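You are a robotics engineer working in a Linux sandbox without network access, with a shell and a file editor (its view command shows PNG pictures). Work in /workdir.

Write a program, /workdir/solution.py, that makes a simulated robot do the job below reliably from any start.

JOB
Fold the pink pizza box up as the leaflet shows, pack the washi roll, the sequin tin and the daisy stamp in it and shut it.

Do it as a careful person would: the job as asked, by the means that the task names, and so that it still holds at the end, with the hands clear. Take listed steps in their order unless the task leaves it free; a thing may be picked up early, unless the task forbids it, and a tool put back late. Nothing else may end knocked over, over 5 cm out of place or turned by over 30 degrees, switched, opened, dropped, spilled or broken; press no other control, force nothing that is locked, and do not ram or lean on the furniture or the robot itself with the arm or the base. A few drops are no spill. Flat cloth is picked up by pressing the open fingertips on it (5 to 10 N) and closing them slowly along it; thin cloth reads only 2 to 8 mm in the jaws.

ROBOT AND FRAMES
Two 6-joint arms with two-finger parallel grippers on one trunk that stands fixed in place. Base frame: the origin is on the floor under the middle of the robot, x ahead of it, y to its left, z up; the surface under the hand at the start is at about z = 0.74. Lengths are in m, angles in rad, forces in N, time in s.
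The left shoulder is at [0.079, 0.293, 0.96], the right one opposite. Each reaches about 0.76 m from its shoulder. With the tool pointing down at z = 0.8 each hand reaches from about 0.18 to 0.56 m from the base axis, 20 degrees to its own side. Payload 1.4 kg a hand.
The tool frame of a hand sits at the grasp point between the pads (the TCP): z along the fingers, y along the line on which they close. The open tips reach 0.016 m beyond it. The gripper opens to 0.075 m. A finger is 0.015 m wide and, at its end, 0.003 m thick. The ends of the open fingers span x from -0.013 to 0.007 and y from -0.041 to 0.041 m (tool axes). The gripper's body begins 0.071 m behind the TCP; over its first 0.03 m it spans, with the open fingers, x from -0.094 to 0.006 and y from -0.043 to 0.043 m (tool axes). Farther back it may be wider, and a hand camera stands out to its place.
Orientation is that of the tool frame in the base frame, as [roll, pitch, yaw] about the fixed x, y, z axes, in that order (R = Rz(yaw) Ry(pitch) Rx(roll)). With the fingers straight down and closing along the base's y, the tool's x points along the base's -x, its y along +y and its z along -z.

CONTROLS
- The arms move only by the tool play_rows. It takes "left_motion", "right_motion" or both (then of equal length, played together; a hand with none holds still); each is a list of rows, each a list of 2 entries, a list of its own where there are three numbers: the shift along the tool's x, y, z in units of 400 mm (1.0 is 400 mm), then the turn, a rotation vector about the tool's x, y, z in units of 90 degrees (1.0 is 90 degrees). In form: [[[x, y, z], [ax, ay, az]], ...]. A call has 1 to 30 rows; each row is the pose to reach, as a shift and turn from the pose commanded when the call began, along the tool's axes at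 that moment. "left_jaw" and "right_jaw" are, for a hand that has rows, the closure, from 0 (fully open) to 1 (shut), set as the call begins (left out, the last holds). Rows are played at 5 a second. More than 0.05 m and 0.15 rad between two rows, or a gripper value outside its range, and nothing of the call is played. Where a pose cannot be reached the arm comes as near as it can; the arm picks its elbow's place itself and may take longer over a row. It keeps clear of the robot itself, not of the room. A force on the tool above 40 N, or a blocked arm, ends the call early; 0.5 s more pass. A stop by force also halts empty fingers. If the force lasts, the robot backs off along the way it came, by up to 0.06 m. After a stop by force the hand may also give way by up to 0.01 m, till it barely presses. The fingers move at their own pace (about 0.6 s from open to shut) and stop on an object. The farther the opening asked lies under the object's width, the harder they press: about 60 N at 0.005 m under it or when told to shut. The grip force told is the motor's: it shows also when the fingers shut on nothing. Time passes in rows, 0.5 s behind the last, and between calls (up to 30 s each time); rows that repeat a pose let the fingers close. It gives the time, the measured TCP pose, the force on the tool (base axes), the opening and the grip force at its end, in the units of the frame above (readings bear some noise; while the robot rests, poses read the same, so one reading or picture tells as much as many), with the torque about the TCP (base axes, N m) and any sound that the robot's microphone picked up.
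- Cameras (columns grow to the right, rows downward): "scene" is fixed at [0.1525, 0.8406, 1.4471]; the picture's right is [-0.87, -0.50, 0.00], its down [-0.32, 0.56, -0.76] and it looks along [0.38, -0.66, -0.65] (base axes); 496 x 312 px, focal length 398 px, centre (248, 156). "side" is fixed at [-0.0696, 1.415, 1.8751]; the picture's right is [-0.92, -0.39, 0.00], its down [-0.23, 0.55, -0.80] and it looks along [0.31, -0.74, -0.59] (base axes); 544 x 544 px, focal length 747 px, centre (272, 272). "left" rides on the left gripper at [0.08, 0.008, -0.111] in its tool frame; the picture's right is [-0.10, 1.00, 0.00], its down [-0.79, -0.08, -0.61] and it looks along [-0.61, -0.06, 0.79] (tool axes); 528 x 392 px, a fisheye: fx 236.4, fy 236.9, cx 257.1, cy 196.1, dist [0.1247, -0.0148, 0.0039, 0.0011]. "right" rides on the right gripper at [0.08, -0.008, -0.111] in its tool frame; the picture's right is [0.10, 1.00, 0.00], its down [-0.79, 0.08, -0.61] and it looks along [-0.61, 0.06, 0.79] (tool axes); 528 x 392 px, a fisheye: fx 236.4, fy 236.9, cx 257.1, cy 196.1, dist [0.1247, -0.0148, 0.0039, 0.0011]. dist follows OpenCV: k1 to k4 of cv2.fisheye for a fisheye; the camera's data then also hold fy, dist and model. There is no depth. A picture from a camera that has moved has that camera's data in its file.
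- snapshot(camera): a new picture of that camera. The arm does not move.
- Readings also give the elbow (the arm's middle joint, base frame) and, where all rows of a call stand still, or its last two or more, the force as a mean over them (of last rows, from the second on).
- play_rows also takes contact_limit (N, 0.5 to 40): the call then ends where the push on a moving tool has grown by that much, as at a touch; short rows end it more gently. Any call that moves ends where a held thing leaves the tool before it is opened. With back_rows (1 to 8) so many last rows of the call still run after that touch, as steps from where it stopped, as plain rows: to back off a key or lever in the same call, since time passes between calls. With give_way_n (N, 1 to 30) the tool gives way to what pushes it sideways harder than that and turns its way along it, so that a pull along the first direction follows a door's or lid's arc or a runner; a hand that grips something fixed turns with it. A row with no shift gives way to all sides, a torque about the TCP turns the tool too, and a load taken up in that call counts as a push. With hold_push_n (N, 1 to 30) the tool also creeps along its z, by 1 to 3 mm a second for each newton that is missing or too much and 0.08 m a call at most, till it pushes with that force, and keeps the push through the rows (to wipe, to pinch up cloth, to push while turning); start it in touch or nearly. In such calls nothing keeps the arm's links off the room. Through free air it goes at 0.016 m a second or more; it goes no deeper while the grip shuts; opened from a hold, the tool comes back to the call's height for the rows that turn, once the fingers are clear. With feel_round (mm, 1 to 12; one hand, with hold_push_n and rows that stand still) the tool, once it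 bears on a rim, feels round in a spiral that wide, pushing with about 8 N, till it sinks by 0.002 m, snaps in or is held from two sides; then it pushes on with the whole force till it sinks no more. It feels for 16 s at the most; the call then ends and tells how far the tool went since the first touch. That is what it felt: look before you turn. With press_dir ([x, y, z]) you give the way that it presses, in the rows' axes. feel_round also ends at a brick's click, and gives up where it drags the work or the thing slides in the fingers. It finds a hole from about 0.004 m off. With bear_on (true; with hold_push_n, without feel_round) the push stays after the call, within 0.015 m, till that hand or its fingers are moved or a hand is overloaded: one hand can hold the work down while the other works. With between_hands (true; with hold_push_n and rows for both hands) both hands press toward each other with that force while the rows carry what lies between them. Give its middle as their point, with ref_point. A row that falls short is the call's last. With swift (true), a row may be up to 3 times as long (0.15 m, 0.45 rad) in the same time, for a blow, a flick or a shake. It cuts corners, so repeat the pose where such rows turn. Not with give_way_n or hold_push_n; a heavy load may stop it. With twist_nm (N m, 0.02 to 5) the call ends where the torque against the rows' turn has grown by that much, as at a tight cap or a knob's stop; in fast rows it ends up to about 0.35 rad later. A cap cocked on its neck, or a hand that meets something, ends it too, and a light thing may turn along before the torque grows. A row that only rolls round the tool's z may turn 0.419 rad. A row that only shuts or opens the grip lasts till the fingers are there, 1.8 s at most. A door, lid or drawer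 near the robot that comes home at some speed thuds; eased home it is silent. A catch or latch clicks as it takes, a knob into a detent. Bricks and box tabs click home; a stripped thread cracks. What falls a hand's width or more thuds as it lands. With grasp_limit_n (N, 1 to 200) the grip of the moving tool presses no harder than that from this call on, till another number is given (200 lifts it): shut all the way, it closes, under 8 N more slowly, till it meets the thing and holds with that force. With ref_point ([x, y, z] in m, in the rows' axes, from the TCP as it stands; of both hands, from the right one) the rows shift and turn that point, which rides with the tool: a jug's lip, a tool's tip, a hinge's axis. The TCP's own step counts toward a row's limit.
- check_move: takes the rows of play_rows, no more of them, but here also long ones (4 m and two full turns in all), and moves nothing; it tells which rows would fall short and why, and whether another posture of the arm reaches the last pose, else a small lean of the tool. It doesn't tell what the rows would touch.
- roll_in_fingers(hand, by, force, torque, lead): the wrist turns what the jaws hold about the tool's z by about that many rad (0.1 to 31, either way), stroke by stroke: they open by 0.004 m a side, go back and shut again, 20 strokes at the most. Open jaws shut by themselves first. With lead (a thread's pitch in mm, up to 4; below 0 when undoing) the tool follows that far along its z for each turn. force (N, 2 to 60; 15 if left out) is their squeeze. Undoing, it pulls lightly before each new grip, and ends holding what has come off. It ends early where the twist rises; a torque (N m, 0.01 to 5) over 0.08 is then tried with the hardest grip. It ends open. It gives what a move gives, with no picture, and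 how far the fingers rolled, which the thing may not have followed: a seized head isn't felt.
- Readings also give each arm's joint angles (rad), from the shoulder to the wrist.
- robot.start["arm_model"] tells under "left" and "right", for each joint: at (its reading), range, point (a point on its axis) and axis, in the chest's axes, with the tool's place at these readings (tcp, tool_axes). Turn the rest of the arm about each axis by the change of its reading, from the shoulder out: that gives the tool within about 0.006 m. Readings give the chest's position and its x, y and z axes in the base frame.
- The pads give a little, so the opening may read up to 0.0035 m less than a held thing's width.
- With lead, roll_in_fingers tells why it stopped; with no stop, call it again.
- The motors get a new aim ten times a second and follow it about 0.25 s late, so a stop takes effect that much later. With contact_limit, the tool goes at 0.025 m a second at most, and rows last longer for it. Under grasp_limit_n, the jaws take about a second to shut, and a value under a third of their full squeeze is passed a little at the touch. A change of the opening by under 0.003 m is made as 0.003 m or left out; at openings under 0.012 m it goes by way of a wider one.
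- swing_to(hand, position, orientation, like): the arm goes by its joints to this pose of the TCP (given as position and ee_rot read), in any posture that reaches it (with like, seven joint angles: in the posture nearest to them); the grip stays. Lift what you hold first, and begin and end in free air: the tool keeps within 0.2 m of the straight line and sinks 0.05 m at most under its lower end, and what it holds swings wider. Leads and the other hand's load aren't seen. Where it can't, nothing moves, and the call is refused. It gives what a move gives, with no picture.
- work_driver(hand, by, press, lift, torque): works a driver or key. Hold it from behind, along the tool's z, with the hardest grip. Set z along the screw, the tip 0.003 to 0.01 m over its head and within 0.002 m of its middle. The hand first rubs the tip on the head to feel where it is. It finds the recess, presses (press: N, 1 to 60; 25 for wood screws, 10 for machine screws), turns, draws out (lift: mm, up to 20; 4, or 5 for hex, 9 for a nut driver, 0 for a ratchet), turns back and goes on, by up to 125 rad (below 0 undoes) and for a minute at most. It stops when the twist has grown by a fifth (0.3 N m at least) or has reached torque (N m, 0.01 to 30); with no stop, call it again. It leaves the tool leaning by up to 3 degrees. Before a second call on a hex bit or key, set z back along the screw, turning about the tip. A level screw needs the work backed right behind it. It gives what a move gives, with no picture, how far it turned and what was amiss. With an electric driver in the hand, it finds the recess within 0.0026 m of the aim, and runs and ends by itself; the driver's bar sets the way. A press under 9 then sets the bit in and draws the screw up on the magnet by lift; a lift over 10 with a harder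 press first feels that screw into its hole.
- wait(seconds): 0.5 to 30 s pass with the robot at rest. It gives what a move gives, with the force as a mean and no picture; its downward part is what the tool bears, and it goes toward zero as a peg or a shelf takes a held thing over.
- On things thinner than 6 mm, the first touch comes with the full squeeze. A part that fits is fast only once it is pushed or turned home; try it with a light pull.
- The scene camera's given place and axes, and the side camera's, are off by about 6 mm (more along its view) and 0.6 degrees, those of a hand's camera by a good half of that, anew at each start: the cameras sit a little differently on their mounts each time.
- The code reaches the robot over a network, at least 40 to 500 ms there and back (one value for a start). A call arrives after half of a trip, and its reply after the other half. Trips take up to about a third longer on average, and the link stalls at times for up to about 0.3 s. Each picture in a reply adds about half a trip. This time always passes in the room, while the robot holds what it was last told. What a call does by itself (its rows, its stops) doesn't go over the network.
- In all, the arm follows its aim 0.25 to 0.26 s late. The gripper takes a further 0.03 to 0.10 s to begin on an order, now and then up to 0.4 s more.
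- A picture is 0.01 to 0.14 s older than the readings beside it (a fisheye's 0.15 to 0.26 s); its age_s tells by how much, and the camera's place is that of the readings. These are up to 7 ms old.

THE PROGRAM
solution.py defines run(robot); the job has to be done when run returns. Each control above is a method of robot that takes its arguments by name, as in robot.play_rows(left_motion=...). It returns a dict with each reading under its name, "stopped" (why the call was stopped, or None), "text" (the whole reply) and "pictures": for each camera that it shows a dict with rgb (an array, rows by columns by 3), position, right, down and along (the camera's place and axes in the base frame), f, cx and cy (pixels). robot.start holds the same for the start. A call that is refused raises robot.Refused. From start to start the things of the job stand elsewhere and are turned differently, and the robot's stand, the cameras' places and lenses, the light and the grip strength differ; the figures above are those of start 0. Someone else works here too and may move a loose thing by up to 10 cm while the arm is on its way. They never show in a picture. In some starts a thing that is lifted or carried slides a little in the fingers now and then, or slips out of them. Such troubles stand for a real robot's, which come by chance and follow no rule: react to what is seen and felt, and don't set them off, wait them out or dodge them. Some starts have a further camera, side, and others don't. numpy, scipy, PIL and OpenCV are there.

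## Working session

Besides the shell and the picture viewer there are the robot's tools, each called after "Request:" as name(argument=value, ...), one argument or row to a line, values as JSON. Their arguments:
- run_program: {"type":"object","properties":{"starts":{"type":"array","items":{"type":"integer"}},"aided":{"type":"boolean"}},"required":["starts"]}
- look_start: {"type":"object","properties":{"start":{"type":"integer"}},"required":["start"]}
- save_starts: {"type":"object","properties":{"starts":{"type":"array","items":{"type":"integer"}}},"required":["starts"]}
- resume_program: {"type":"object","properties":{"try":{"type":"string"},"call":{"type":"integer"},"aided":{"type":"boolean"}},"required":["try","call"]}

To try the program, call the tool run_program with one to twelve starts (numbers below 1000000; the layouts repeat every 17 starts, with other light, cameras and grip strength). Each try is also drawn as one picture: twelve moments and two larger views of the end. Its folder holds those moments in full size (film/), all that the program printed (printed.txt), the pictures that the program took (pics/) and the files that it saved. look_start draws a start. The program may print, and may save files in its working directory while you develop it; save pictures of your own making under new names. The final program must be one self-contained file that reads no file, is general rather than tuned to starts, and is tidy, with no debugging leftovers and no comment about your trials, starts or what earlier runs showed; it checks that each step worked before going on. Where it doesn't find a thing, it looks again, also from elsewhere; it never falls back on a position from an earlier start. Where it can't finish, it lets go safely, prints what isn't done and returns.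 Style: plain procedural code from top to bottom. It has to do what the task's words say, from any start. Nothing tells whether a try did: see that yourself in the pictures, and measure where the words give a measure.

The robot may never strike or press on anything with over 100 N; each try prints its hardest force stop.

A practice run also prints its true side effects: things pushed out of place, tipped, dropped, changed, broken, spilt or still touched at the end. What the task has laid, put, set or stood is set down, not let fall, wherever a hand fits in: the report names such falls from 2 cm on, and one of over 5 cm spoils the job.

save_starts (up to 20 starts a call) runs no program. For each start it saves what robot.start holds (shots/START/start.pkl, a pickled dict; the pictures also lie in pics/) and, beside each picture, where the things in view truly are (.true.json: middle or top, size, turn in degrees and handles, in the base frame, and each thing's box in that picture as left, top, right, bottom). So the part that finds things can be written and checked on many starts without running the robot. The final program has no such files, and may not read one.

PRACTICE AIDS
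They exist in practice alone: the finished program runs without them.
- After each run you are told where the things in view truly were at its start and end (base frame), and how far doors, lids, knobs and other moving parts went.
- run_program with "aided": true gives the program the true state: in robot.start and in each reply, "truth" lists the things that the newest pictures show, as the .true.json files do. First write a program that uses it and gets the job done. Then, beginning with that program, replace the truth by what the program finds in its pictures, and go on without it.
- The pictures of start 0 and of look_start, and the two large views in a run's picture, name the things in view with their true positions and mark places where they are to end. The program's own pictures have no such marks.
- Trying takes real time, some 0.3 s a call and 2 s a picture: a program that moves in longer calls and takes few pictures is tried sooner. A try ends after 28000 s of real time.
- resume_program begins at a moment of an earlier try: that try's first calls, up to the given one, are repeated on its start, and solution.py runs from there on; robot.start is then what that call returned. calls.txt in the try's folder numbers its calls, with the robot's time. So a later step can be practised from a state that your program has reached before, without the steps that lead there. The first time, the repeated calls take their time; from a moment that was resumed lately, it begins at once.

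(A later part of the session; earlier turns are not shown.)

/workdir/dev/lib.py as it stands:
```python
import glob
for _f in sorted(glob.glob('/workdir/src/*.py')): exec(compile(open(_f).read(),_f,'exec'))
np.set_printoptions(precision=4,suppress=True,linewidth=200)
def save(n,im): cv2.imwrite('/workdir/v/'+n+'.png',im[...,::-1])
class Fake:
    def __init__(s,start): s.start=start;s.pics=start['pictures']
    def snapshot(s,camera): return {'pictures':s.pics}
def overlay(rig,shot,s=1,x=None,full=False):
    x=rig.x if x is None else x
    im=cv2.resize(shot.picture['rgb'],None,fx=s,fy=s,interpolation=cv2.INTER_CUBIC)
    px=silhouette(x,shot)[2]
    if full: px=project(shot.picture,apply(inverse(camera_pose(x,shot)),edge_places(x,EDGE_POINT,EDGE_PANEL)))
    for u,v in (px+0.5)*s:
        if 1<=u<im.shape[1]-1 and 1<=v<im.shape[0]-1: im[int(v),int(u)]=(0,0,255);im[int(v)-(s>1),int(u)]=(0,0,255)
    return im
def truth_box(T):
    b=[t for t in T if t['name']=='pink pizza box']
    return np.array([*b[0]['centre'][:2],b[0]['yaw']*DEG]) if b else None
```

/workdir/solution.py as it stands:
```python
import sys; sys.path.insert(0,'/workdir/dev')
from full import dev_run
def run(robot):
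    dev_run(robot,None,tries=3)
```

```bash
cd /workdir; cat src/80_steps.py src/90_run.py
```

```text
# ---------------------------------------------------------------- the leaflet's steps
# Each step is one attempt, and tells whether it worked. Folded card springs back, so each crease
# is bent past its place and held there. The places (x, y, yaw) are where the hands can do a step.

SIDES_PLACE = (0.35, 0.21, -90)
FRONT_EARS_WAY = [(0.35, 0.3, -100), (0.41, 0.375, -154)]
BACK_EARS_WAY = [(0.35, 0.34, -120), (0.35, 0.33, -60), (0.37, 0.33, -10)]
ROLL_PLACE = (0.34, 0.175, 3)
BACK_WALL_PLACE = (0.465, 0.172, 31)
PACK_PLACE = (0.345, 0.15, 12)
LID_PLACE = (0.42, 0.17, 8)
PALM_GAP = 0.064
FRONT_GRIP = grip_on("front wall", (0, -97), (np.sin(28 * DEG), np.cos(28 * DEG)), 1, 3.3)


def look_down(rig, *creases, moved=0.004):
    look_from(rig, 0.1, creases, moved, left=(0.33, 0.36, 0.87), right=(0.33, 0.03, 0.87))


def lies_at(rig, place, within=0.012):
    return np.linalg.norm(way_to(rig, place) * (1, 1, 0.15)) < within


def carry(rig, way):
    """Slide the box by its left side along a way of places, unless it already lies at the last."""
    if not lies_at(rig, way[-1]):
        nearest = np.argmin([abs(way_to(rig, place)[2]) for place in way])
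        take_by_side(rig, *way[nearest:])
        let_go(rig, "left")
        look_down(rig, moved=0.005)


def raise_side(rig, side, angle, slant=0):
    """With the same side's hand, get under a flat side, pinch it and take it to an angle."""
    hand, sign = side.split()[0], (-1 if "left" in side else 1)
    grip = side_grip(hand, side, [bent(rig, {side: 35}), bent(rig, {side: angle})], slant)
    get_under(rig, hand, on_box(rig, sign * 124.8, 0, 0), -sign * box_pose(rig.x)[:3, 0])
    rig.x = bent(rig, {side: 35})
    go(rig, hand, gripping(rig.x, grip), swing=0.05, step=0.004, push=NO_PUSH)
    return grip


def set_side(rig, side, grip):
    """With the left hand pinching a side, bend it far in, let it come back upright and see that it stays."""
    bend(rig, {"left": grip}, {side: 143}, push=-3 * Z)
    rig.robot.wait(seconds=10)
    bend(rig, {"left": grip}, {side: 84})
    let_go(rig, "left")
    look_down(rig, side, moved=0.01)
    return 74 < crease(rig, side) < 100


def fold_left_side(rig):
    slide_to(rig, SIDES_PLACE)
    if crease(rig, "left side") < 30:
        hold_down(rig, "right", (95, 0), 22)
        grip = raise_side(rig, "left side", 143)
        lift_off(rig, "right")
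        travel(rig, right=parked("right"))
        shut_on_card(rig, "left")
    else:
        grip = side_grip("left", "left side", [rig.x, bent(rig, {"left side": 143})])
        pinch(rig, "left", grip)
    return set_side(rig, "left side", grip)


def fold_right_side(rig):
    if crease(rig, "right side") < 35:
        take_by_side(rig, SIDES_PLACE)
        travel(rig, jaws={"right": 0}, right=easy_pose("right", on_box(rig, 130, 0, 90), 30))
        bear(rig, left=-18 * Z)
        look(rig, "right", moved=0.005)
        grip = raise_side(rig, "right side", 85, 12)
        let_go(rig, "left")
        travel(rig, left=parked("left"))
        shut_on_card(rig, "right")
        bend(rig, {"right": grip}, {"right side": reach_of(rig, "right", grip, "right side", 100)}, push=-3 * Z)
        rig.robot.wait(seconds=6)
        bend(rig, {"right": grip}, {"right side": crease(rig, "right side") * SET_SHARE})
        let_go(rig, "right")
        look_down(rig, "right side", moved=0.01)
    travel(rig, right=parked("right"))
    grip = side_grip("left", "right side", [rig.x, bent(rig, {"right side": 143})], 22)
    pinch(rig, "left", grip)
    return set_side(rig, "right side", grip)


def fold_ear(rig, ear, way, held):
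    carry(rig, way)
    across, along = (-1 if "left" in ear else 1), (-1 if "front" in ear else 1)
    grip = grip_on(ear, (across * 109, along * 103), (-across, 0), -1)
    hold_down(rig, "right", held, 4)
    angle = reach_of(rig, "left", grip, ear, 148)
    pinch(rig, "left", grip)
    bend(rig, {"left": grip}, {ear: angle})
    rig.robot.wait(seconds=8)
    bend(rig, {"left": grip}, {ear: angle * SET_SHARE})
    let_go(rig, "left")
    lift_off(rig, "right")
    look_down(rig, ear)
    return 72 < crease(rig, ear) < 105


def raise_front_wall(rig):
    carry(rig, BACK_EARS_WAY)
    inward = box_pose(rig.x)[:3, 1]
    hold_down(rig, "left", (0, 20), 20)
    if crease(rig, "front wall") < 12:
        get_under(rig, "right", on_box(rig, 0, -169.3, 0), inward)
        rig.x = bent(rig, {"front wall": 8})
    else:
        travel(rig, jaws={"right": jaw_for(0.03)}, right=shovel("right", on_box(rig, 0, -185, 12), inward, 50, 0.03))
    go(rig, "right", shovel("right", on_box(rig, 0, -155, 12), inward, 50, 0.03), step=0.004, swing=0.06, push=NO_PUSH)
    for angle, leans, force in ((40, (50, 50), 2.2), (70, (50, 45), 2.2), (92, (45, 45), 3)):
        sweep(rig, "right", "inner wall", [(0, -152)], {"front wall": angle}, inward, leans, force)
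    rig.robot.wait(seconds=8)
    sweep(rig, "right", "inner wall", [(0, -152)], {"front wall": 48}, inward, (45, 50), 0)
    go(rig, "right", shifted(rig.aim["right"], -0.04 * inward))
    lift_off(rig, "left", 0.12)
    rig.x = bent(rig, {"front wall": 52})
    look_from(rig, creases=["front wall"], left=(0.33, 0.42, 0.89), right=(0.33, 0.0, 0.89))
    return crease(rig, "front wall") > 35


def eased(hand, tip):
    """The pose tipped about the line of the jaws, to the side that spares the joints."""
    return max([tip @ pose(rot=turn(Y, side * 20 * DEG)) for side in (1, -1)], key=lambda m: joint_room(hand, m))


def roll_inner_wall(rig):
    if not lies_at(rig, ROLL_PLACE, 0.02):
        travel(rig, 0.14, right=easy_pose("right", (0.33, -0.1, 0.89)))
        take_by_side(rig, ROLL_PLACE)
        let_go(rig, "left")
        look_from(rig, moved=0.005, left=(0.36, 0.32, 0.89), right=(0.33, -0.03, 0.89))
    inward, gap = box_pose(rig.x)[:3, 1], 0.046
    hold_down(rig, "left", (0, 105), 15)

    def rolling(wall, rolled, lean):
        top = min(0.65 * rolled, 95)
        x = bent(rig, {"front wall": wall, "wall top": top, "inner wall": rolled - top})
        return eased("right", shovel("right", outer_face(x, "inner wall", (0, -160))[0], inward, lean, -gap - 0.002))

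    # The front wall's angle, how far the inner wall is rolled, the hand's lean, its push inward and down.
    marks = [(50, 0, 35, 0, 0), (90, 0, 30, 0.5, 0), (90, 30, 25, 3.2, 2.8), (90, 60, 20, 2, 5),
             (90, 80, 12, -1.5, 6), (90, 100, 6, -3.5, 5.5), (90, 135, 0, -4, 4)]
    travel(rig, 0.1, jaws={"right": jaw_for(gap)}, right=shifted(rolling(*marks[0][:3]), -0.03 * inward))
    go(rig, "right", rolling(*marks[0][:3]), step=0.008)
    for a, b in zip(marks, marks[1:]):
        rows = np.linspace(a, b, 9)[1:]
        follow(rig, {"right": [rolling(*row[:3]) for row in rows]}, {"right": rows[:, 3:] @ [inward, -Z]})
    astride = eased("right", hand_pose("right", on_box(rig, 0, -55.6, 28), -Z, inward))
    go(rig, "right", astride, jaw=jaw_for(0.032), step=0.004, push=NO_PUSH, rest=2)
    lift_off(rig, "left")
    rig.heard = ""
    set_jaw(rig, "right", 0, 20)
    squeezed = rig.reply["right_finger_gap"]
    set_jaw(rig, "right", 0, 3, 12)
    for push in (14, 17, 20, 23):
        if "click" not in rig.heard and tip_pose(rig, "right")[2, 3] > TABLE + 0.016:
            bear(rig, right=-push * Z)
    bear(rig, right=NO_PUSH)
    set_jaw(rig, "right", 0.04)
    lift_off(rig, "right", 0.1)
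    square = ["front wall", "wall top", "inner wall", "left side", "right side", "left front ear", "right front ear"]
    for hinge in square:
        forget(rig, hinge, 1.5 * DEG, 90 * DEG)
    rig.x[SLOT["box"][:2]] += 0.012 * inward[:2]
    look_from(rig, creases=["front wall"], moved=0.01, left=(0.36, 0.32, 0.89), right=(0.33, -0.07, 0.89))
    if not 0.005 < squeezed < 0.012 or crease(rig, "front wall") < 80:
        return False
    on_top = hand_pose("left", on_box(rig, 0, -64.5, 51), -Z, box_pose(rig.x)[:3, 0])
    travel(rig, right=parked("right"))
    travel(rig, 0.1, {"left": 0}, left=shifted(on_top, 0.012 * Z))
    go(rig, "left", on_top, step=0.003)
    bear(rig, left=-8 * Z)
    bear(rig, left=-16 * Z)
    rig.robot.wait(seconds=5)
    lift_off(rig, "left", 0.1)
    look_from(rig, creases=["front wall"], left=(0.36, 0.32, 0.89), right=(0.33, -0.07, 0.89))
    return "click" in rig.heard and crease(rig, "front wall") > 80


def hold_front(rig):
    """Have the right hand pinch the front wall, if it doesn't already."""
    if rig.jaw["right"] < 1 or not 0.005 < rig.reply["right_finger_gap"] < 0.012:
        pinch(rig, "right", FRONT_GRIP, 0.14)


def raise_back_wall(rig):
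    front = {"right": FRONT_GRIP}
    hold_front(rig)
    bend(rig, front, {}, BACK_WALL_PLACE)
    look_from(rig, 0.1, left=(0.33, 0.4, 0.9))
    inward = -box_pose(rig.x)[:3, 1]
    bend(rig, front, {"floor": 6})
    travel(rig, 0.1, jaws={"left": jaw_for(0.05)}, left=shovel("left", on_box(rig, 0, 300, 9), inward, 50, 0.05))
    go(rig, "left", shovel("left", on_box(rig, 0, 268, 9), inward, 50, 0.05), step=0.006)
    bend(rig, front, {"floor": 0})
    rig.x = bent(rig, {"back wall": 3})
    sweep(rig, "left", "flap", [(0, 270)], {"back wall": 45}, inward, (50, 45), 1, 0.05)
    sweep(rig, "left", "flap", [(0, 270)], {"back wall": 95}, inward, (45, 45), 1, 0.025)
    rig.robot.wait(seconds=6)
    sweep(rig, "left", "flap", [(0, 270)], {"back wall": 45}, inward, (45, 35), 0, 0.025)
    go(rig, "left", backed(rig.aim["left"], 0.03), step=0.01)
    loosen(rig, "lid", 3 * DEG)
    look_from(rig, 0.2, ["back wall"], left=(0.3, 0.36, 0.96))
    return crease(rig, "back wall") > 25


def look_at_lid(rig, *creases):
    travel(rig, 0.25, {"left": 0}, left=easy_pose("left", (0.36, 0.38, 1.0)))
    loosen(rig, "floor", 0.01)
    loosen(rig, "lid", 2 * DEG)
    look(rig, "left", "right", creases=["back wall", *creases])


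def fold_on_lid(rig, grip, first, last, angle, least):
    """Fold a wing or the flap in. The right hand sets the box's place and pitch so that the left can follow."""
    grips = {"left": grip, "right": FRONT_GRIP}
    travel(rig, 0.25, {"left": 0}, left=easy_pose("left", (0.36, 0.38, 1.0)))
    hold_front(rig)
    bend(rig, {"right": FRONT_GRIP}, {"floor": first["floor"]}, first["place"])
    look_at_lid(rig)
    pinch(rig, "left", grip, 0.2)
    bend(rig, grips, {"floor": last["floor"], "back wall": last["back wall"], grip.panel: angle}, last["place"])
    rig.robot.wait(seconds=7)
    if grip.panel == "flap":
        bend(rig, grips, {"back wall": 42, "floor": 0, "flap": angle * SET_SHARE}, (0.43, 0.18, 8))
    else:
        bend(rig, grips, {"back wall": 42, grip.panel: angle * SET_SHARE})
    let_go(rig, "left")
    look_at_lid(rig, grip.panel)
    return crease(rig, grip.panel) > least


def fold_left_wing(rig):
    grip = grip_on("left wing", (-102, 212), (np.sin(33 * DEG), -np.cos(33 * DEG)), 1)
    return fold_on_lid(rig, grip, {"place": (0.479, 0.19, 32), "floor": 35},
                       {"place": (0.459, 0.19, 32), "floor": 9, "back wall": 34}, 152, 78)


def fold_right_wing(rig):
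    grip = grip_on("right wing", (102, 212), (-np.sin(35 * DEG), -np.cos(35 * DEG)), -1)
    return fold_on_lid(rig, grip, {"place": (0.402, 0.178, 61), "floor": 0},
                       {"place": (0.402, 0.178, 61), "floor": 0, "back wall": 54}, 152, 78)


def fold_flap(rig):
    grip = grip_on("flap", (0, 270), (np.sin(37 * DEG), -np.cos(37 * DEG)), -1)
    return fold_on_lid(rig, grip, {"place": (0.45, 0.21, 10), "floor": 10},
                       {"place": (0.45, 0.21, 10), "floor": 15, "back wall": 15}, 112, 45)


def set_box_down(rig, place):
    """Slide the box to a place by its front wall and let go of it."""
    hold_front(rig)
    bend(rig, {"right": FRONT_GRIP}, {"floor": 0}, place)
    let_go(rig, "right")
    forget(rig, "floor", 0.1 * DEG, 0)
    travel(rig, 0.14, {"right": 0}, right=easy_pose("right", (0.36, 0.0, 0.9)))
    look(rig, "left", "right", creases=["back wall"])


def pack(rig, name):
    if not lies_at(rig, PACK_PLACE, 0.025):
        set_box_down(rig, PACK_PLACE)
    look_for(rig, name)
    if room_in_box(rig, name, rig.things[name]) < -0.003:
        grasp = pick_up(rig, name)
        try:
            travel(rig, right=shifted(choose_slot(rig, name, grasp), 0.083 * Z))
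            look(rig, "left", "right", moved=0.002)
            slot = choose_slot(rig, name, grasp)
        except Slip:
            raise
        except Trouble:
            set_down(rig, name, grasp, grasp.tip)
            raise
        set_down(rig, name, grasp, slot)
        look_for(rig, name)
    return room_in_box(rig, name, rig.things[name]) > -0.003


def palm(x):
    """The left hand, open, with its far fingertip on the lid and, once the lid is flat enough, its near one by the hinge."""
    at, normal = outer_face(x, "lid", (0, 190))
    lean = np.arctan2(-normal @ box_pose(x)[:3, 1], -normal[2]) / DEG
    return shovel("left", at, -box_pose(x)[:3, 1], min(lean, 50), -PALM_GAP)


def swing_lid_over(rig):
    """The right hand holds the front wall down while the left brings the lid over the box."""
    backward = box_pose(rig.x)[:3, 1]
    wall_top = shovel("right", on_box(rig, 0, -62, 51), backward, 48)
    travel(rig, jaws={"right": 1}, right=shifted(wall_top, 0.011 * Z))
    go(rig, "right", wall_top, step=0.003)
    bear(rig, right=-6 * Z)
    bear(rig, right=3 * backward - 12 * Z)
    rig.x = bent(rig, {"back wall": crease(rig, "back wall") - 8})
    behind = shovel("left", outer_face(rig.x, "lid", (0, 226))[0], -backward, 53)
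    travel(rig, 0.2, {"left": 1}, left=shifted(behind, 0.05 * backward))
    go(rig, "left", behind, step=0.008)
    sweep(rig, "left", "lid", [(0, 226), (0, 190)], {"back wall": 90}, -backward, (53, 50), 0.8, 0)
    go(rig, "left", palm(rig.x), jaw=jaw_for(PALM_GAP), rest=2)
    way = states(rig.x, bent(rig, {"lid": 60}))
    pushes = [force * outer_face(x, "lid", (0, 190))[1] for x, force in zip(way, np.linspace(1, 3, len(way)))]
    follow(rig, {"left": [palm(x) for x in way]}, {"left": pushes})
    rig.x = way[-1]
    bear(rig, left=-backward - 3.5 * Z)
    bear(rig, right=-5 * Z)
    bear(rig, right=NO_PUSH)
    go(rig, "right", *(shovel("right", on_box(rig, 0, y, z), backward, 48) for y, z in ((-75, 58), (-115, 80))), step=0.012)


def tuck_flap(rig):
    """The right fingertip folds the flap under and leads it past the front wall while the left hand lowers the lid."""
    backward, rest = box_pose(rig.x)[:3, 1], crease(rig, "flap")

    def touching(x, along):
        at, normal = outer_face(x, "flap", (0, 245.8 + along))
        return shovel("right", at, backward, 42), normal

    first = touching(rig.x, 26)[0]
    go(rig, "right", shifted(first, 0.025 * Z - 0.035 * backward), shifted(first, 0.018 * Z), step=0.012)
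    go(rig, "right", first, step=0.004)
    # The lid's and the flap's angle, the fingertip's distance from the flap's crease, its push and the left's push down.
    marks = np.array([(60, rest, 26, 0.5, 3.5), (60, 88, 26, 2.1, 4.5), (60, 104, 28, 2.8, 6), (72, 106, 32, 2.6, 7), (80, 100, 17, 2.6, 7)])
    rows = np.vstack([np.linspace(a, b, 7)[1:] for a, b in zip(marks, marks[1:])])
    paths, pushes = {"left": [], "right": []}, {"left": [], "right": []}
    for lid, flap, along, force, down in rows:
        x = bent(rig, {"lid": lid, "flap": flap})
        tip, normal = touching(x, along)
        paths["left"].append(palm(x))
        paths["right"].append(tip)
        pushes["right"].append(force * normal)
        pushes["left"].append(-backward * max(force * normal @ backward, 1) - down * Z)
    follow(rig, paths, pushes, rest=0)
    rig.x = bent(rig, {"lid": 80, "flap": 95})
    away = shovel("right", on_box(rig, 0, -100, 75), backward, 42)
    follow(rig, {"right": between(rig.aim["right"], away, 0.008), "left": [rig.aim["left"]]}, {"right": NO_PUSH, "left": -2 * backward - 7 * Z})


def shut_lid(rig):
    set_box_down(rig, LID_PLACE)
    swing_lid_over(rig)
    tuck_flap(rig)
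    way = states(rig.x, bent(rig, {"lid": 89.5, "flap": 90}), 2 * DEG)
    follow(rig, {"left": [palm(x) for x in way]})
    rig.robot.wait(seconds=10)
    travel(rig, jaws={"right": 0}, right=easy_pose("right", (0.33, -0.03, 0.87)))
    lift_off(rig, "left", 0.15)
    rig.robot.wait(seconds=10)
    rig.x = bent(rig, {"back wall": 90, "lid": 90, "flap": 90, "left wing": 90, "right wing": 90})
    look_from(rig, creases=["lid"], left=(0.33, 0.36, 0.87), right=(0.33, -0.03, 0.87))
    return crease(rig, "lid") > 84
# ---------------------------------------------------------------- the job

TRIES = 4
STEPS = [
    ("find the box", find_box),
    ("learn how the arms sit", learn_arms),
    ("fold the left side up", fold_left_side),
    ("fold the right side up", fold_right_side),
    ("fold the left front ear in", lambda rig: fold_ear(rig, "left front ear", FRONT_EARS_WAY, (30, 180))),
    ("fold the right front ear in", lambda rig: fold_ear(rig, "right front ear", FRONT_EARS_WAY, (15, 185))),
    ("fold the left back ear in", lambda rig: fold_ear(rig, "left back ear", BACK_EARS_WAY, (45, -140))),
    ("fold the right back ear in", lambda rig: fold_ear(rig, "right back ear", BACK_EARS_WAY, (-45, -140))),
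    ("fold the front wall up", raise_front_wall),
    ("roll the inner wall over", roll_inner_wall),
    ("fold the back wall up", raise_back_wall),
    ("fold the left wing in", fold_left_wing),
    ("fold the right wing in", fold_right_wing),
    ("fold the flap in", fold_flap),
    ("pack the washi roll", lambda rig: pack(rig, "washi roll")),
    ("pack the sequin tin", lambda rig: pack(rig, "sequin tin")),
    ("pack the daisy stamp", lambda rig: pack(rig, "daisy stamp")),
    ("shut the lid", shut_lid)]


def withdraw(rig):
    """Stop pushing, let go and raise both hands."""
    for hand in HANDS:
        with suppress(Trouble, rig.robot.Refused):
            rig.aim[hand] = reachable(hand, tip_pose(rig, hand))
            rig.push[hand] = NO_PUSH
            set_jaw(rig, hand, np.clip(rig.reply[hand + "_finger_gap"] + 0.012, 0.03, JAW_SPAN), 3)
        with suppress(Trouble, rig.robot.Refused):
            clear = reachable(hand, backed(rig.aim[hand], 0.04))
            go(rig, hand, clear, step=0.01)
    for hand, side in HANDS.items():
        with suppress(Trouble, rig.robot.Refused):
            go(rig, hand, reachable(hand, shifted(rig.aim[hand], (0, side * 0.03, 0.03))), step=0.05)
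        with suppress(Trouble, rig.robot.Refused):
            travel(rig, 0.2, **{hand: parked(hand)})


def do_step(rig, what, step):
    """Try a step a few times, letting go and finding the box anew after a mishap."""
    lost = False
    for _ in range(TRIES):
        try:
            if lost:
                find_box(rig, [hinge for hinge in HINGES if hinge in what])
            lost = False
            if step(rig):
                return True
            print(f"Tried to {what}, but it didn't hold.")
        except (Trouble, rig.robot.Refused) as trouble:
            print(f"Tried to {what}, but {trouble}.")
            withdraw(rig)
            lost = True
    return False


def run(robot):
    rig = new_rig(robot)
    for number, (what, step) in enumerate(STEPS):
        if not do_step(rig, what, step):
            withdraw(rig)
            print("Not done: " + "; ".join(what for what, _ in STEPS[number:]) + ".")
            return
```

```bash
cd /workdir; cat dev/tr.py | head -60; cat dev/use.py; cat dev/full.py
```

```text
import sys,glob,pickle; sys.path.insert(0,'/workdir/dev')
from harness import *
# tr.py RUN first last [keys] : per-call trace
d=glob.glob(f'/workdir/runs/{sys.argv[1]}*')[0]
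L=pickle.load(open(d+'/log.pkl','rb'));a,b=int(sys.argv[2]),int(sys.argv[3]);keys=sys.argv[4].split(',') if len(sys.argv)>4 else None
truth=[];last=None
for e in L:
    r=e['r'];truth=r.get('truth',truth)
    if 'left_position' in r: last=r
    if not a<=e['n']<=b: continue
    rig=SimpleNamespace(**e['rig']);rig.reply=last or rig.reply
    rig.robot=SimpleNamespace(truth=truth,n=e['n'],t=r.get('time',0))
    st=[s for s in e['stack'] if s[0] not in('do_step','<lambda>','play','follow','<listcomp>')]
    tag=f"{st[0][1]}:"+'>'.join(s[0] for s in st[1:3])+(' '+e['kw']['camera'] if e['name']=='snapshot' else '')
    hands=[h for h in HANDS if h+'_motion' in e['kw']]
    for h in hands:
        if rig.reply[h+'_gripper_force']>5 and rig.reply[h+'_finger_gap']>0.0005: tag+=' gap%.1f'%(rig.reply[h+'_finger_gap']*1e3)
    if r.get('stopped'): tag+=' STOP '+r['stopped'][:60]
    if 'refused' in e: tag+=' REFUSED '+e['refused'][:200]
    tell(rig,tag,hands,keys)
import sys,glob,pickle,os
# use.py [RUN STEP] [stop=N]
a=[x for x in sys.argv[1:] if '=' not in x];stop=[int(x[5:]) for x in sys.argv[1:] if x.startswith('stop=')]
res=None
if a:
    d=os.path.basename(glob.glob(f'/workdir/runs/{a[0]}*')[0]);res=(d,int(a[1]))
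    print(d,pickle.load(open(f'/workdir/runs/{d}/mark_%02d.pkl'%res[1],'rb'))['n'])
open('/workdir/solution.py','w').write(f"import sys; sys.path.insert(0,'/workdir/dev')\nfrom full import dev_run\ndef run(robot):\n    dev_run(robot,{res},{','.join(x for x in sys.argv[1:] if '=' in x)})\n")
import sys,pickle,glob,inspect,io,contextlib,traceback
import lib
from harness import *
import harness
class Spy2(Spy):
    def __getattr__(s,name):
        def f(**kw):
            s.n+=1
            fr=sys._getframe(1);st=[]
            while fr:
                if '/src/' in fr.f_code.co_filename: st.append((fr.f_code.co_name,fr.f_lineno))
                fr=fr.f_back
            e=dict(n=s.n,name=name,kw=kw,stack=st[::-1],rig=packrig(s.rig) if s.rig else None,r={})
            s.log.append(e)
            try: r=getattr(s.r,name)(**kw)
            except s.Refused as x:
                e['refused']=str(x);raise
            if 'truth' in r: s.truth=r['truth']
            s.t=r.get('time',s.t)
            odd=[k+': '+str(r[k])[:150] for k in r if not k.startswith(('left_','right_','chest','left joints','right joints')) and k not in ('time','text','pictures','truth','taken') and r[k] is not None]
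            if odd: print('   [%d]'%s.n,odd)
            e['r']={k:v for k,v in r.items() if k!='text'}
            return r
        return f
harness.Spy=Spy2
_fit=lib.fit_box;_all=lib.fit_all;SH=[];CUR=[]
def fit_box(rig,shot):
    r=_fit(rig,shot);CUR.append(shot.camera[0]+'%02d'%min(99,r*100));return r
def fit_all(rig,shots,creases):
    r=_all(rig,shots,creases);SH.append(''.join(CUR)+('' if r else '!'));CUR.clear();return r
lib.fit_box=fit_box;lib.fit_all=fit_all
def dev_run(robot,resume=None,stop=None,tries=None):
    if tries: lib.TRIES=tries
    open('src.py','w').write('\n\n'.join(open(f).read() for f in sorted(glob.glob('/workdir/src/*.py'))))
    out=open('trace.txt','w')
    rig=None
    with contextlib.redirect_stdout(out):
        rig=begin(robot,resume and (resume[0],'%02d'%resume[1]))
        res='all steps done'
        try:
            for k,(what,step) in enumerate(lib.STEPS):
                if resume and k<=resume[1]: continue
                ok=lib.do_step(rig,what,step)
                tell(rig,f'#{k} {what}:');print('      fits',' '.join(SH));SH.clear()
                d=packrig(rig);d['n']=rig.robot.n;pickle.dump(d,open('mark_%02d.pkl'%k,'wb'))
                if not ok:
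                    res='FAILED '+what;lib.withdraw(rig);break
                if stop is not None and k>=stop: break
        except Exception:
            res='CRASH '+traceback.format_exc()[-600:];print(res)
        finally: finish(rig)
    out.close()
    print(res,'| retries:',sum(l.startswith('Tried') for l in open('trace.txt')))
```

```bash
cd /workdir; python3 dev/tr.py 080_start4 68 167 Ls,Rs | cut -c1-200
```

```text
[68 0s] 64:set_side>look_down right Ls=84 Rs=1 box 348,199,-86 est+2+3+0
[69 172s] 69:take_by_side>pinch Ls=84 Rs=1 box 348,199,-86 est-3+4+0 |l at -73,-0,68.9 err -0.2,-0.2,-3.9 F [0 0 1]
[70 174s] 69:take_by_side>pinch Ls=84 Rs=1 box 348,199,-86 est-3+4+0 |l at -77,-2,31.2 err -2.0,-1.8,-1.7 F [1 0 2]
[71 176s] 69:take_by_side>pinch gap2.1 Ls=94 Rs=1 box 348,200,-86 est-3+3+0 |l at -76,-2,30.8 err -1.1,-1.5,-2.1 F [2 0 5]
[72 178s] 69:take_by_side>bend gap2.1 Ls=92 Rs=1 box 354,208,-90 tilt 1 est-9-5+4 |l at -84,10,33.8 err -2.2,-1.6,-1.1 F [ 0 -3  1]
[73 180s] 70:travel Ls=92 Rs=1 box 353,208,-90 tilt 1 est-3+2+0 |r at 127,-3,87.4 err -2.9,-3.4,-2.6 F [-3  4  0]
[74 182s] 71:bear gap2.1 Ls=94 Rs=1 box 352,209,-90 est-2+1+0 |l at -77,-2,30.1 err -2.2,-1.8,-4.8 F [ 0 -2 16]
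[75 0s] 72:look>take right Ls=94 Rs=1 box 352,209,-90 est-2+1+0
[76 188s] 73:raise_side>get_under Ls=94 Rs=1 box 352,209,-90 est-3+4+0 |r at 126,-10,16.7 err -0.9,-0.4,-2.4 F [0 0 2]
[77 189s] 73:raise_side>get_under Ls=94 Rs=1 box 352,209,-90 est-3+4+0 |r at 127,-12,6.6 err 2.4,-2.8,1.5 F [ 5 -4  9]
[78 191s] 73:raise_side>get_under Ls=94 Rs=1 box 352,209,-90 est-3+4+0 |r at 115,-10,6.1 err 2.2,-1.0,1.0 F [ 9 -4  6]
[79 198s] 73:raise_side>get_under Ls=102 Rs=1 box 351,223,-92 tilt 4 est-2-10+2 |r at 102,-7,24.3 err -0.4,-5.0,-1.0 F [ 4 -2  2]
[80 200s] 73:raise_side>go Ls=98 Rs=1 box 351,223,-92 tilt 1 est-2-10+2 |r at 105,-1,15.8 err 2.3,-0.8,-3.8 F [ 2 -3  4]
[81 202s] 74:let_go>bear gap2.1 Ls=98 Rs=1 box 351,222,-91 tilt 1 est-2-9+1 |l at -84,-2,31.0 err -12.7,-2.9,-3.9 F [-2 -2  0]
[82 204s] 74:let_go>set_jaw Ls=87 Rs=1 box 351,224,-92 est-2-11+2 |l at -81,-3,30.9 err -9.1,-3.5,-4.0 F [ 0 -3  0]
[83 205s] 74:let_go>go Ls=84 Rs=1 box 353,224,-92 est-4-11+2 |l at -73,-2,74.4 err -3.6,-3.3,-0.5 F [-1 -1 -3]
[84 208s] 75:travel Ls=84 Rs=1 box 353,224,-92 est-4-11+2 |l at -239,-52,192.0 err -2.4,-3.0,2.0 F [ 1  1 -2]
[85 210s] 76:shut_on_card>set_jaw Ls=84 Rs=1 box 353,225,-93 est-4-12+3 |r at 105,-1,15.4 err 2.2,-0.6,-4.1 F [ 0 -2  3]
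[86 211s] 31:set_jaw Ls=84 Rs=1 box 353,225,-93 est-4-12+3 |l at -240,-54,194.6 err -0.9,-2.3,2.4 F [ 1  0 -2]
[87 213s] 34:go Ls=84 Rs=1 box 353,225,-93 est-4-12+3 |l at -240,-54,230.9 err -0.3,-2.1,-1.3 F [ 1 -1 -4]
[88 214s] 31:set_jaw Ls=84 Rs=0 box 353,225,-93 est-4-12+3 |r at 104,-0,15.8 err -0.2,-0.0,0.2 F [ 2 -2  3]
[89 216s] 34:go Ls=84 Rs=0 box 353,225,-93 est-4-12+3 |r at 137,-9,34.9 err 1.1,-0.0,-3.5 F [-2  1 -3]
[90 217s] 37:go Ls=84 Rs=0 box 353,225,-93 est-4-12+3 |l at -272,-48,258.6 err -1.0,1.3,-3.1 F [ 4 -4 -3]
[91 219s] 39:travel Ls=84 Rs=0 box 353,225,-93 est-4-12+3 |l at -235,-49,189.0 err 1.7,0.1,-1.0 F [-1  0  2]
[92 220s] 37:go Ls=84 Rs=0 box 353,225,-93 est-4-12+3 |r at 166,-6,69.7 err -0.7,2.1,1.4 F [-2  2 -2]
[93 225s] 39:travel Ls=84 box 353,225,-93 est-4-12+3 |r at 414,-48,188.5 err 0.9,1.2,-1.5 F [-1  0  2]
[94 227s] 99:travel Ls=84 box 353,225,-93 est-4-12+3 |l at -234,-50,210.3 err 3.0,-1.2,0.3 F [ 0  0 -2] |r at 415,-51,210.3 err 2.4,-1.2,0.3 F [ 0 -1 -2]
[95 0s] 100:take scene Ls=84 box 353,225,-93 est-4-12+3
[96 0s] 100:take side Ls=84 box 353,225,-93 est-4-12+3
[97 0s] 100:take left Ls=84 box 353,225,-93 est-4-12+3
[98 0s] 100:take right Ls=84 box 353,225,-93 est-4-12+3
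[99 244s] 69:take_by_side>pinch Ls=84 Rs=0 box 353,225,-93 est-4+2+1 |l at -72,0,71.8 err 1.2,0.1,-1.1 F [0 0 1]
[100 246s] 69:take_by_side>pinch Ls=84 Rs=0 box 353,225,-93 est-4+2+1 |l at -77,-1,30.4 err -2.5,-0.9,-2.5 F [1 0 2]
[101 248s] 69:take_by_side>pinch gap2.1 Ls=94 Rs=0 box 352,226,-93 est-3+1+1 |l at -78,-2,29.7 err -3.1,-1.5,-3.1 F [ 0 -1  4]
[102 250s] 69:take_by_side>bend gap2.1 Ls=93 Rs=0 box 350,207,-91 tilt 1 est-1+20-1 |l at -59,-5,32.7 err -1.6,-4.1,-2.2 F [-1  3 -2]
[103 253s] 70:travel Ls=93 Rs=0 box 350,207,-91 tilt 1 est+0+3+1 |r at 132,0,87.3 err 2.0,0.2,-2.7 F [ 4 -3  1]
[104 256s] 71:bear gap2.1 Ls=94 Rs=0 box 348,207,-90 est+2+3+0 |l at -76,-5,29.5 err -1.0,-5.0,-5.4 F [0 0 9]
[105 0s] 72:look>take right Ls=94 Rs=0 box 348,207,-90 est+2+3+0
[106 261s] 73:raise_side>get_under Ls=94 Rs=0 box 348,207,-90 est-2+4+0 |r at 128,-11,17.0 err 1.4,-1.6,-2.1 F [-1 -1  1]
[107 263s] 73:raise_side>get_under Ls=94 Rs=0 box 348,207,-90 est-2+4+0 |r at 128,-12,6.4 err 3.5,-2.9,1.3 F [ 3 -1  9]
[108 264s] 73:raise_side>get_under Ls=94 Rs=0 box 348,207,-90 est-2+4+0 |r at 114,-11,5.8 err 1.7,-1.2,0.6 F [ 8 -5  6]
[109 271s] 73:raise_side>get_under Ls=99 Rs=1 box 347,225,-91 est-1-14+1 |r at 96,-6,29.4 err -6.9,-3.4,4.1 F [ 3 -1  3]
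[110 273s] 73:raise_side>go Ls=98 Rs=1 box 347,225,-91 est-1-14+1 |r at 103,1,19.5 err 0.7,1.4,-0.0 F [ 1 -3  3]
[111 275s] 74:let_go>bear gap2.1 Ls=95 Rs=1 box 346,212,-90 est+0-1+0 |l at -79,-6,31.4 err -5.3,-9.3,-3.4 F [-2  1 -2]
[112 277s] 74:let_go>set_jaw Ls=84 Rs=1 box 346,212,-90 est+0-1+0 |l at -79,-6,32.0 err -4.5,-9.6,-2.9 F [ 1  2 -2]
[113 279s] 74:let_go>go Ls=84 Rs=1 box 346,212,-90 est+0-1+0 |l at -75,1,74.1 err -3.3,-2.6,-0.7 F [-1  0 -2]
[114 282s] 75:travel Ls=84 Rs=1 box 346,212,-90 est+0-1+0 |l at -238,-48,188.8 err 1.1,-1.9,-1.2 F [ 1  0 -3]
[115 284s] 76:shut_on_card>set_jaw Ls=84 Rs=1 box 346,212,-90 est+0-1+0 |r at 103,1,19.8 err 0.3,1.5,0.3 F [ 2 -2  3]
[116 285s] 31:set_jaw Ls=84 Rs=1 box 346,212,-90 est+0-1+0 |l at -238,-48,189.2 err 0.3,-0.6,0.2 F [ 0  0 -2]
[117 286s] 34:go Ls=84 Rs=1 box 346,212,-90 est+0-1+0 |l at -238,-49,227.8 err 0.3,-1.6,-1.2 F [ 1  0 -3]
[118 288s] 31:set_jaw Ls=84 Rs=1 box 346,212,-90 est+0-1+0 |r at 103,2,19.7 err 0.0,0.2,0.0 F [ 1 -3  2]
[119 290s] 34:go Ls=84 Rs=-0 box 346,211,-90 est+0-0+0 |r at 135,-7,41.1 err 0.2,-0.4,-0.9 F [-2  2 -3]
[120 291s] 37:go Ls=84 Rs=-0 box 346,211,-90 est+0-0+0 |l at -268,-50,258.9 err 1.1,-3.0,-0.1 F [ 2 -4 -2]
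[121 293s] 39:travel Ls=84 Rs=-0 box 346,211,-90 est+0-0+0 |l at -240,-45,187.9 err -0.9,0.8,-2.1 F [-1  0  2]
[122 294s] 37:go Ls=84 Rs=-0 box 346,211,-90 est+0-0+0 |r at 162,-5,75.0 err -3.0,2.1,3.0 F [-2  2 -2]
[123 299s] 39:travel Ls=84 Rs=-0 box 346,211,-90 est+0-0+0 |r at 411,-48,186.6 err 0.3,-0.8,-3.4 F [-1  0  2]
[124 300s] 99:travel Ls=84 Rs=-0 box 346,211,-90 est+0-0+0 |l at -238,-46,210.3 err 1.9,-0.6,0.3 F [-1  0 -1] |r at 411,-51,211.9 err 0.8,-3.4,1.9 F [ 0 -1 -2]
[125 0s] 100:take scene Ls=84 Rs=-0 box 346,211,-90 est+0-0+0
[126 0s] 100:take side Ls=84 Rs=-0 box 346,211,-90 est+0-0+0
[127 0s] 100:take left Ls=84 Rs=-0 box 346,211,-90 est+0-0+0
[128 0s] 100:take right Ls=84 Rs=-0 box 346,211,-90 est+0-0+0
[129 316s] 69:take_by_side>pinch Ls=84 Rs=-0 box 346,211,-90 est-4+3+0 |l at -71,1,69.8 err 1.6,0.7,-3.0 F [-1  0  2]
[130 318s] 69:take_by_side>pinch Ls=84 Rs=-0 box 346,211,-90 est-4+3+0 |l at -76,-1,30.8 err -1.7,-0.7,-2.1 F [1 0 2]
[131 320s] 69:take_by_side>pinch gap2.1 Ls=94 Rs=0 box 345,212,-91 est-3+2+1 |l at -77,-0,30.4 err -2.6,-0.4,-2.5 F [0 0 4]
[132 322s] 69:take_by_side>bend gap2.1 Ls=93 Rs=0 box 353,207,-91 tilt 1 est-11+7+1 |l at -73,7,34.1 err -2.3,-0.9,-0.8 F [-1 -4  1]
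[133 325s] 70:travel Ls=93 Rs=0 box 353,207,-91 tilt 1 est-3+3+1 |r at 129,-2,87.7 err -1.1,-1.5,-2.3 F [ 3 -2  1]
[134 328s] 71:bear gap2.1 Ls=94 Rs=0 box 351,207,-90 est-1+3+0 |l at -77,-1,30.2 err -1.9,-1.4,-4.7 F [-1 -2 14]
[135 0s] 72:look>take right Ls=94 Rs=0 box 351,207,-90 est-1+3+0
[136 333s] 73:raise_side>get_under Ls=94 Rs=0 box 351,207,-90 est-2+4+0 |r at 128,-9,17.8 err 1.5,0.6,-1.3 F [0 1 1]
[137 334s] 73:raise_side>get_under Ls=94 Rs=0 box 351,207,-90 est-2+4+0 |r at 129,-11,6.5 err 4.4,-1.9,1.3 F [ 3 -2  9]
[138 336s] 73:raise_side>get_under Ls=94 Rs=-0 box 351,207,-90 est-2+4+0 |r at 114,-10,5.6 err 1.6,-0.8,0.5 F [ 7 -2  5]
[139 343s] 73:raise_side>get_under Ls=102 Rs=0 box 350,220,-91 tilt 4 est-1-9+1 |r at 102,-6,23.3 err -0.4,-3.5,-2.0 F [ 2 -1  2]
[140 345s] 73:raise_side>go Ls=99 Rs=0 box 350,220,-91 tilt 1 est-1-9+1 |r at 105,-0,15.9 err 2.4,-0.4,-3.6 F [ 1 -4  2]
[141 347s] 74:let_go>bear gap2.1 Ls=98 Rs=0 box 351,216,-91 tilt 1 est-2-5+1 |l at -82,-2,31.4 err -8.6,-3.2,-3.5 F [ 0 -2 -1]
[142 349s] 74:let_go>set_jaw Ls=85 Rs=0 box 351,215,-91 tilt 2 est-2-4+1 |l at -79,-4,31.1 err -4.8,-4.4,-3.8 F [-1 -2  0]
[143 351s] 74:let_go>go Ls=84 Rs=0 box 353,216,-92 tilt 2 est-4-5+2 |l at -76,-1,74.6 err -4.8,-1.3,-0.3 F [-1  0 -3]
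[144 353s] 75:travel Ls=84 Rs=0 box 353,216,-92 tilt 1 est-4-5+2 |l at -238,-53,191.5 err 1.5,-4.2,1.5 F [ 0  0 -2]
[145 355s] 76:shut_on_card>set_jaw gap2.7 Ls=84 Rs=16 box 353,225,-91 tilt 2 est-4-14+1 |r at 103,1,18.9 err 0.5,0.7,-0.6 F [ 2 -2  2]
[146 360s] 77:bend gap2.1 Ls=84 Rs=77 box 354,241,-90 est-5-30+0 |r at 57,3,44.9 err -18.3,3.3,12.0 F [ 3 -1  6]
[147 366s] 78: Ls=84 Rs=77 box 354,241,-90 est-5-30+0
[148 369s] 79:bend gap2.0 Ls=84 Rs=44 box 350,229,-89 est-1-18-1 |r at 89,2,33.1 err -5.8,1.8,6.0 F [-3  2  1]
[149 370s] 80:let_go>bear gap2.0 Ls=84 Rs=48 box 350,229,-89 est-1-18-1 |r at 87,2,34.7 err -7.4,2.0,7.6 F [-4  3 -2]
[150 372s] 80:let_go>set_jaw Ls=84 Rs=43 box 350,229,-89 est-1-18-1 |r at 90,3,33.6 err -4.6,2.7,6.5 F [-2  2 -2]
[151 373s] 80:let_go>go Ls=84 Rs=43 box 350,229,-89 est-1-18-1 |r at 116,-10,57.5 err -1.7,-1.4,-1.5 F [-4  2 -2]
[152 377s] 81:look_down>look_from Ls=84 Rs=43 box 350,229,-89 est-1-18-1 |l at -147,-16,135.6 err 2.2,2.8,5.6 F [-1  2  1] |r at 182,-21,129.8 err 0.7,-1.6,-0.2 F [ 5 -3 -1]
[153 0s] 81:look_down>look_from left Ls=84 Rs=43 box 350,229,-89 est-1-18-1
[154 0s] 81:look_down>look_from right Ls=84 Rs=43 box 350,229,-89 est-1-18-1
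[155 387s] 82:travel Ls=84 Rs=43 box 350,229,-89 est-4+5+0 |r at 433,-55,191.7 err 0.4,-0.8,1.7 F [-1  4  1]
[156 391s] 84:pinch>travel Ls=84 Rs=43 box 350,229,-89 est-4+5+0 |l at 127,-19,44.2 err -1.1,-3.8,-2.6 F [1 0 2]
[157 394s] 84:pinch>go Ls=84 Rs=43 box 350,229,-89 est-4+5+0 |l at 99,-2,21.1 err -1.5,-1.9,-1.2 F [ 4  1 -2]
[158 396s] 84:pinch>shut_on_card gap2.0 Ls=84 Rs=41 box 350,229,-89 est-4+5+0 |l at 98,-1,22.4 err -2.4,-1.2,0.1 F [4 1 0]
[159 402s] 85:set_side>bend gap2.2 Ls=84 Rs=141 box 354,235,-89 est-8-1+0 |l at 48,4,22.2 err -2.9,3.6,1.8 F [-2 -3 11]
[160 412s] 85:set_side Ls=84 Rs=143 box 354,235,-89 est-8-1+0
[161 416s] 85:set_side>bend gap2.0 Ls=84 Rs=83 box 351,228,-90 est-5+6+1 |l at 81,0,32.1 err 1.3,0.1,-0.7 F [-3 -2  3]
[162 418s] 85:set_side>let_go gap2.0 Ls=84 Rs=83 box 351,228,-89 est-5+6+0 |l at 80,0,32.2 err 0.5,0.3,-0.6 F [-2 -3  2]
[163 419s] 85:set_side>let_go Ls=84 Rs=83 box 351,228,-89 est-5+6+0 |l at 79,-1,32.1 err -0.5,-0.8,-0.7 F [-2 -2  1]
[164 421s] 85:set_side>let_go Ls=84 Rs=83 box 351,228,-89 est-5+6+0 |l at 83,-16,68.9 err -0.3,-0.5,-0.8 F [-2  1 -3]
[165 424s] 85:set_side>look_down Ls=84 Rs=83 box 351,228,-89 est-5+6+0 |l at -130,-17,128.4 err -3.4,-3.5,-1.6 F [ 1 -3 -1] |r at 200,-22,128.0 err -3.1,-1.4,-2.0 F [ 4 -2 -1]
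[166 0s] 85:set_side>look_down left Ls=84 Rs=83 box 351,228,-89 est-5+6+0
[167 0s] 85:set_side>look_down right Ls=84 Rs=83 box 351,228,-89 est-5+6+0
```

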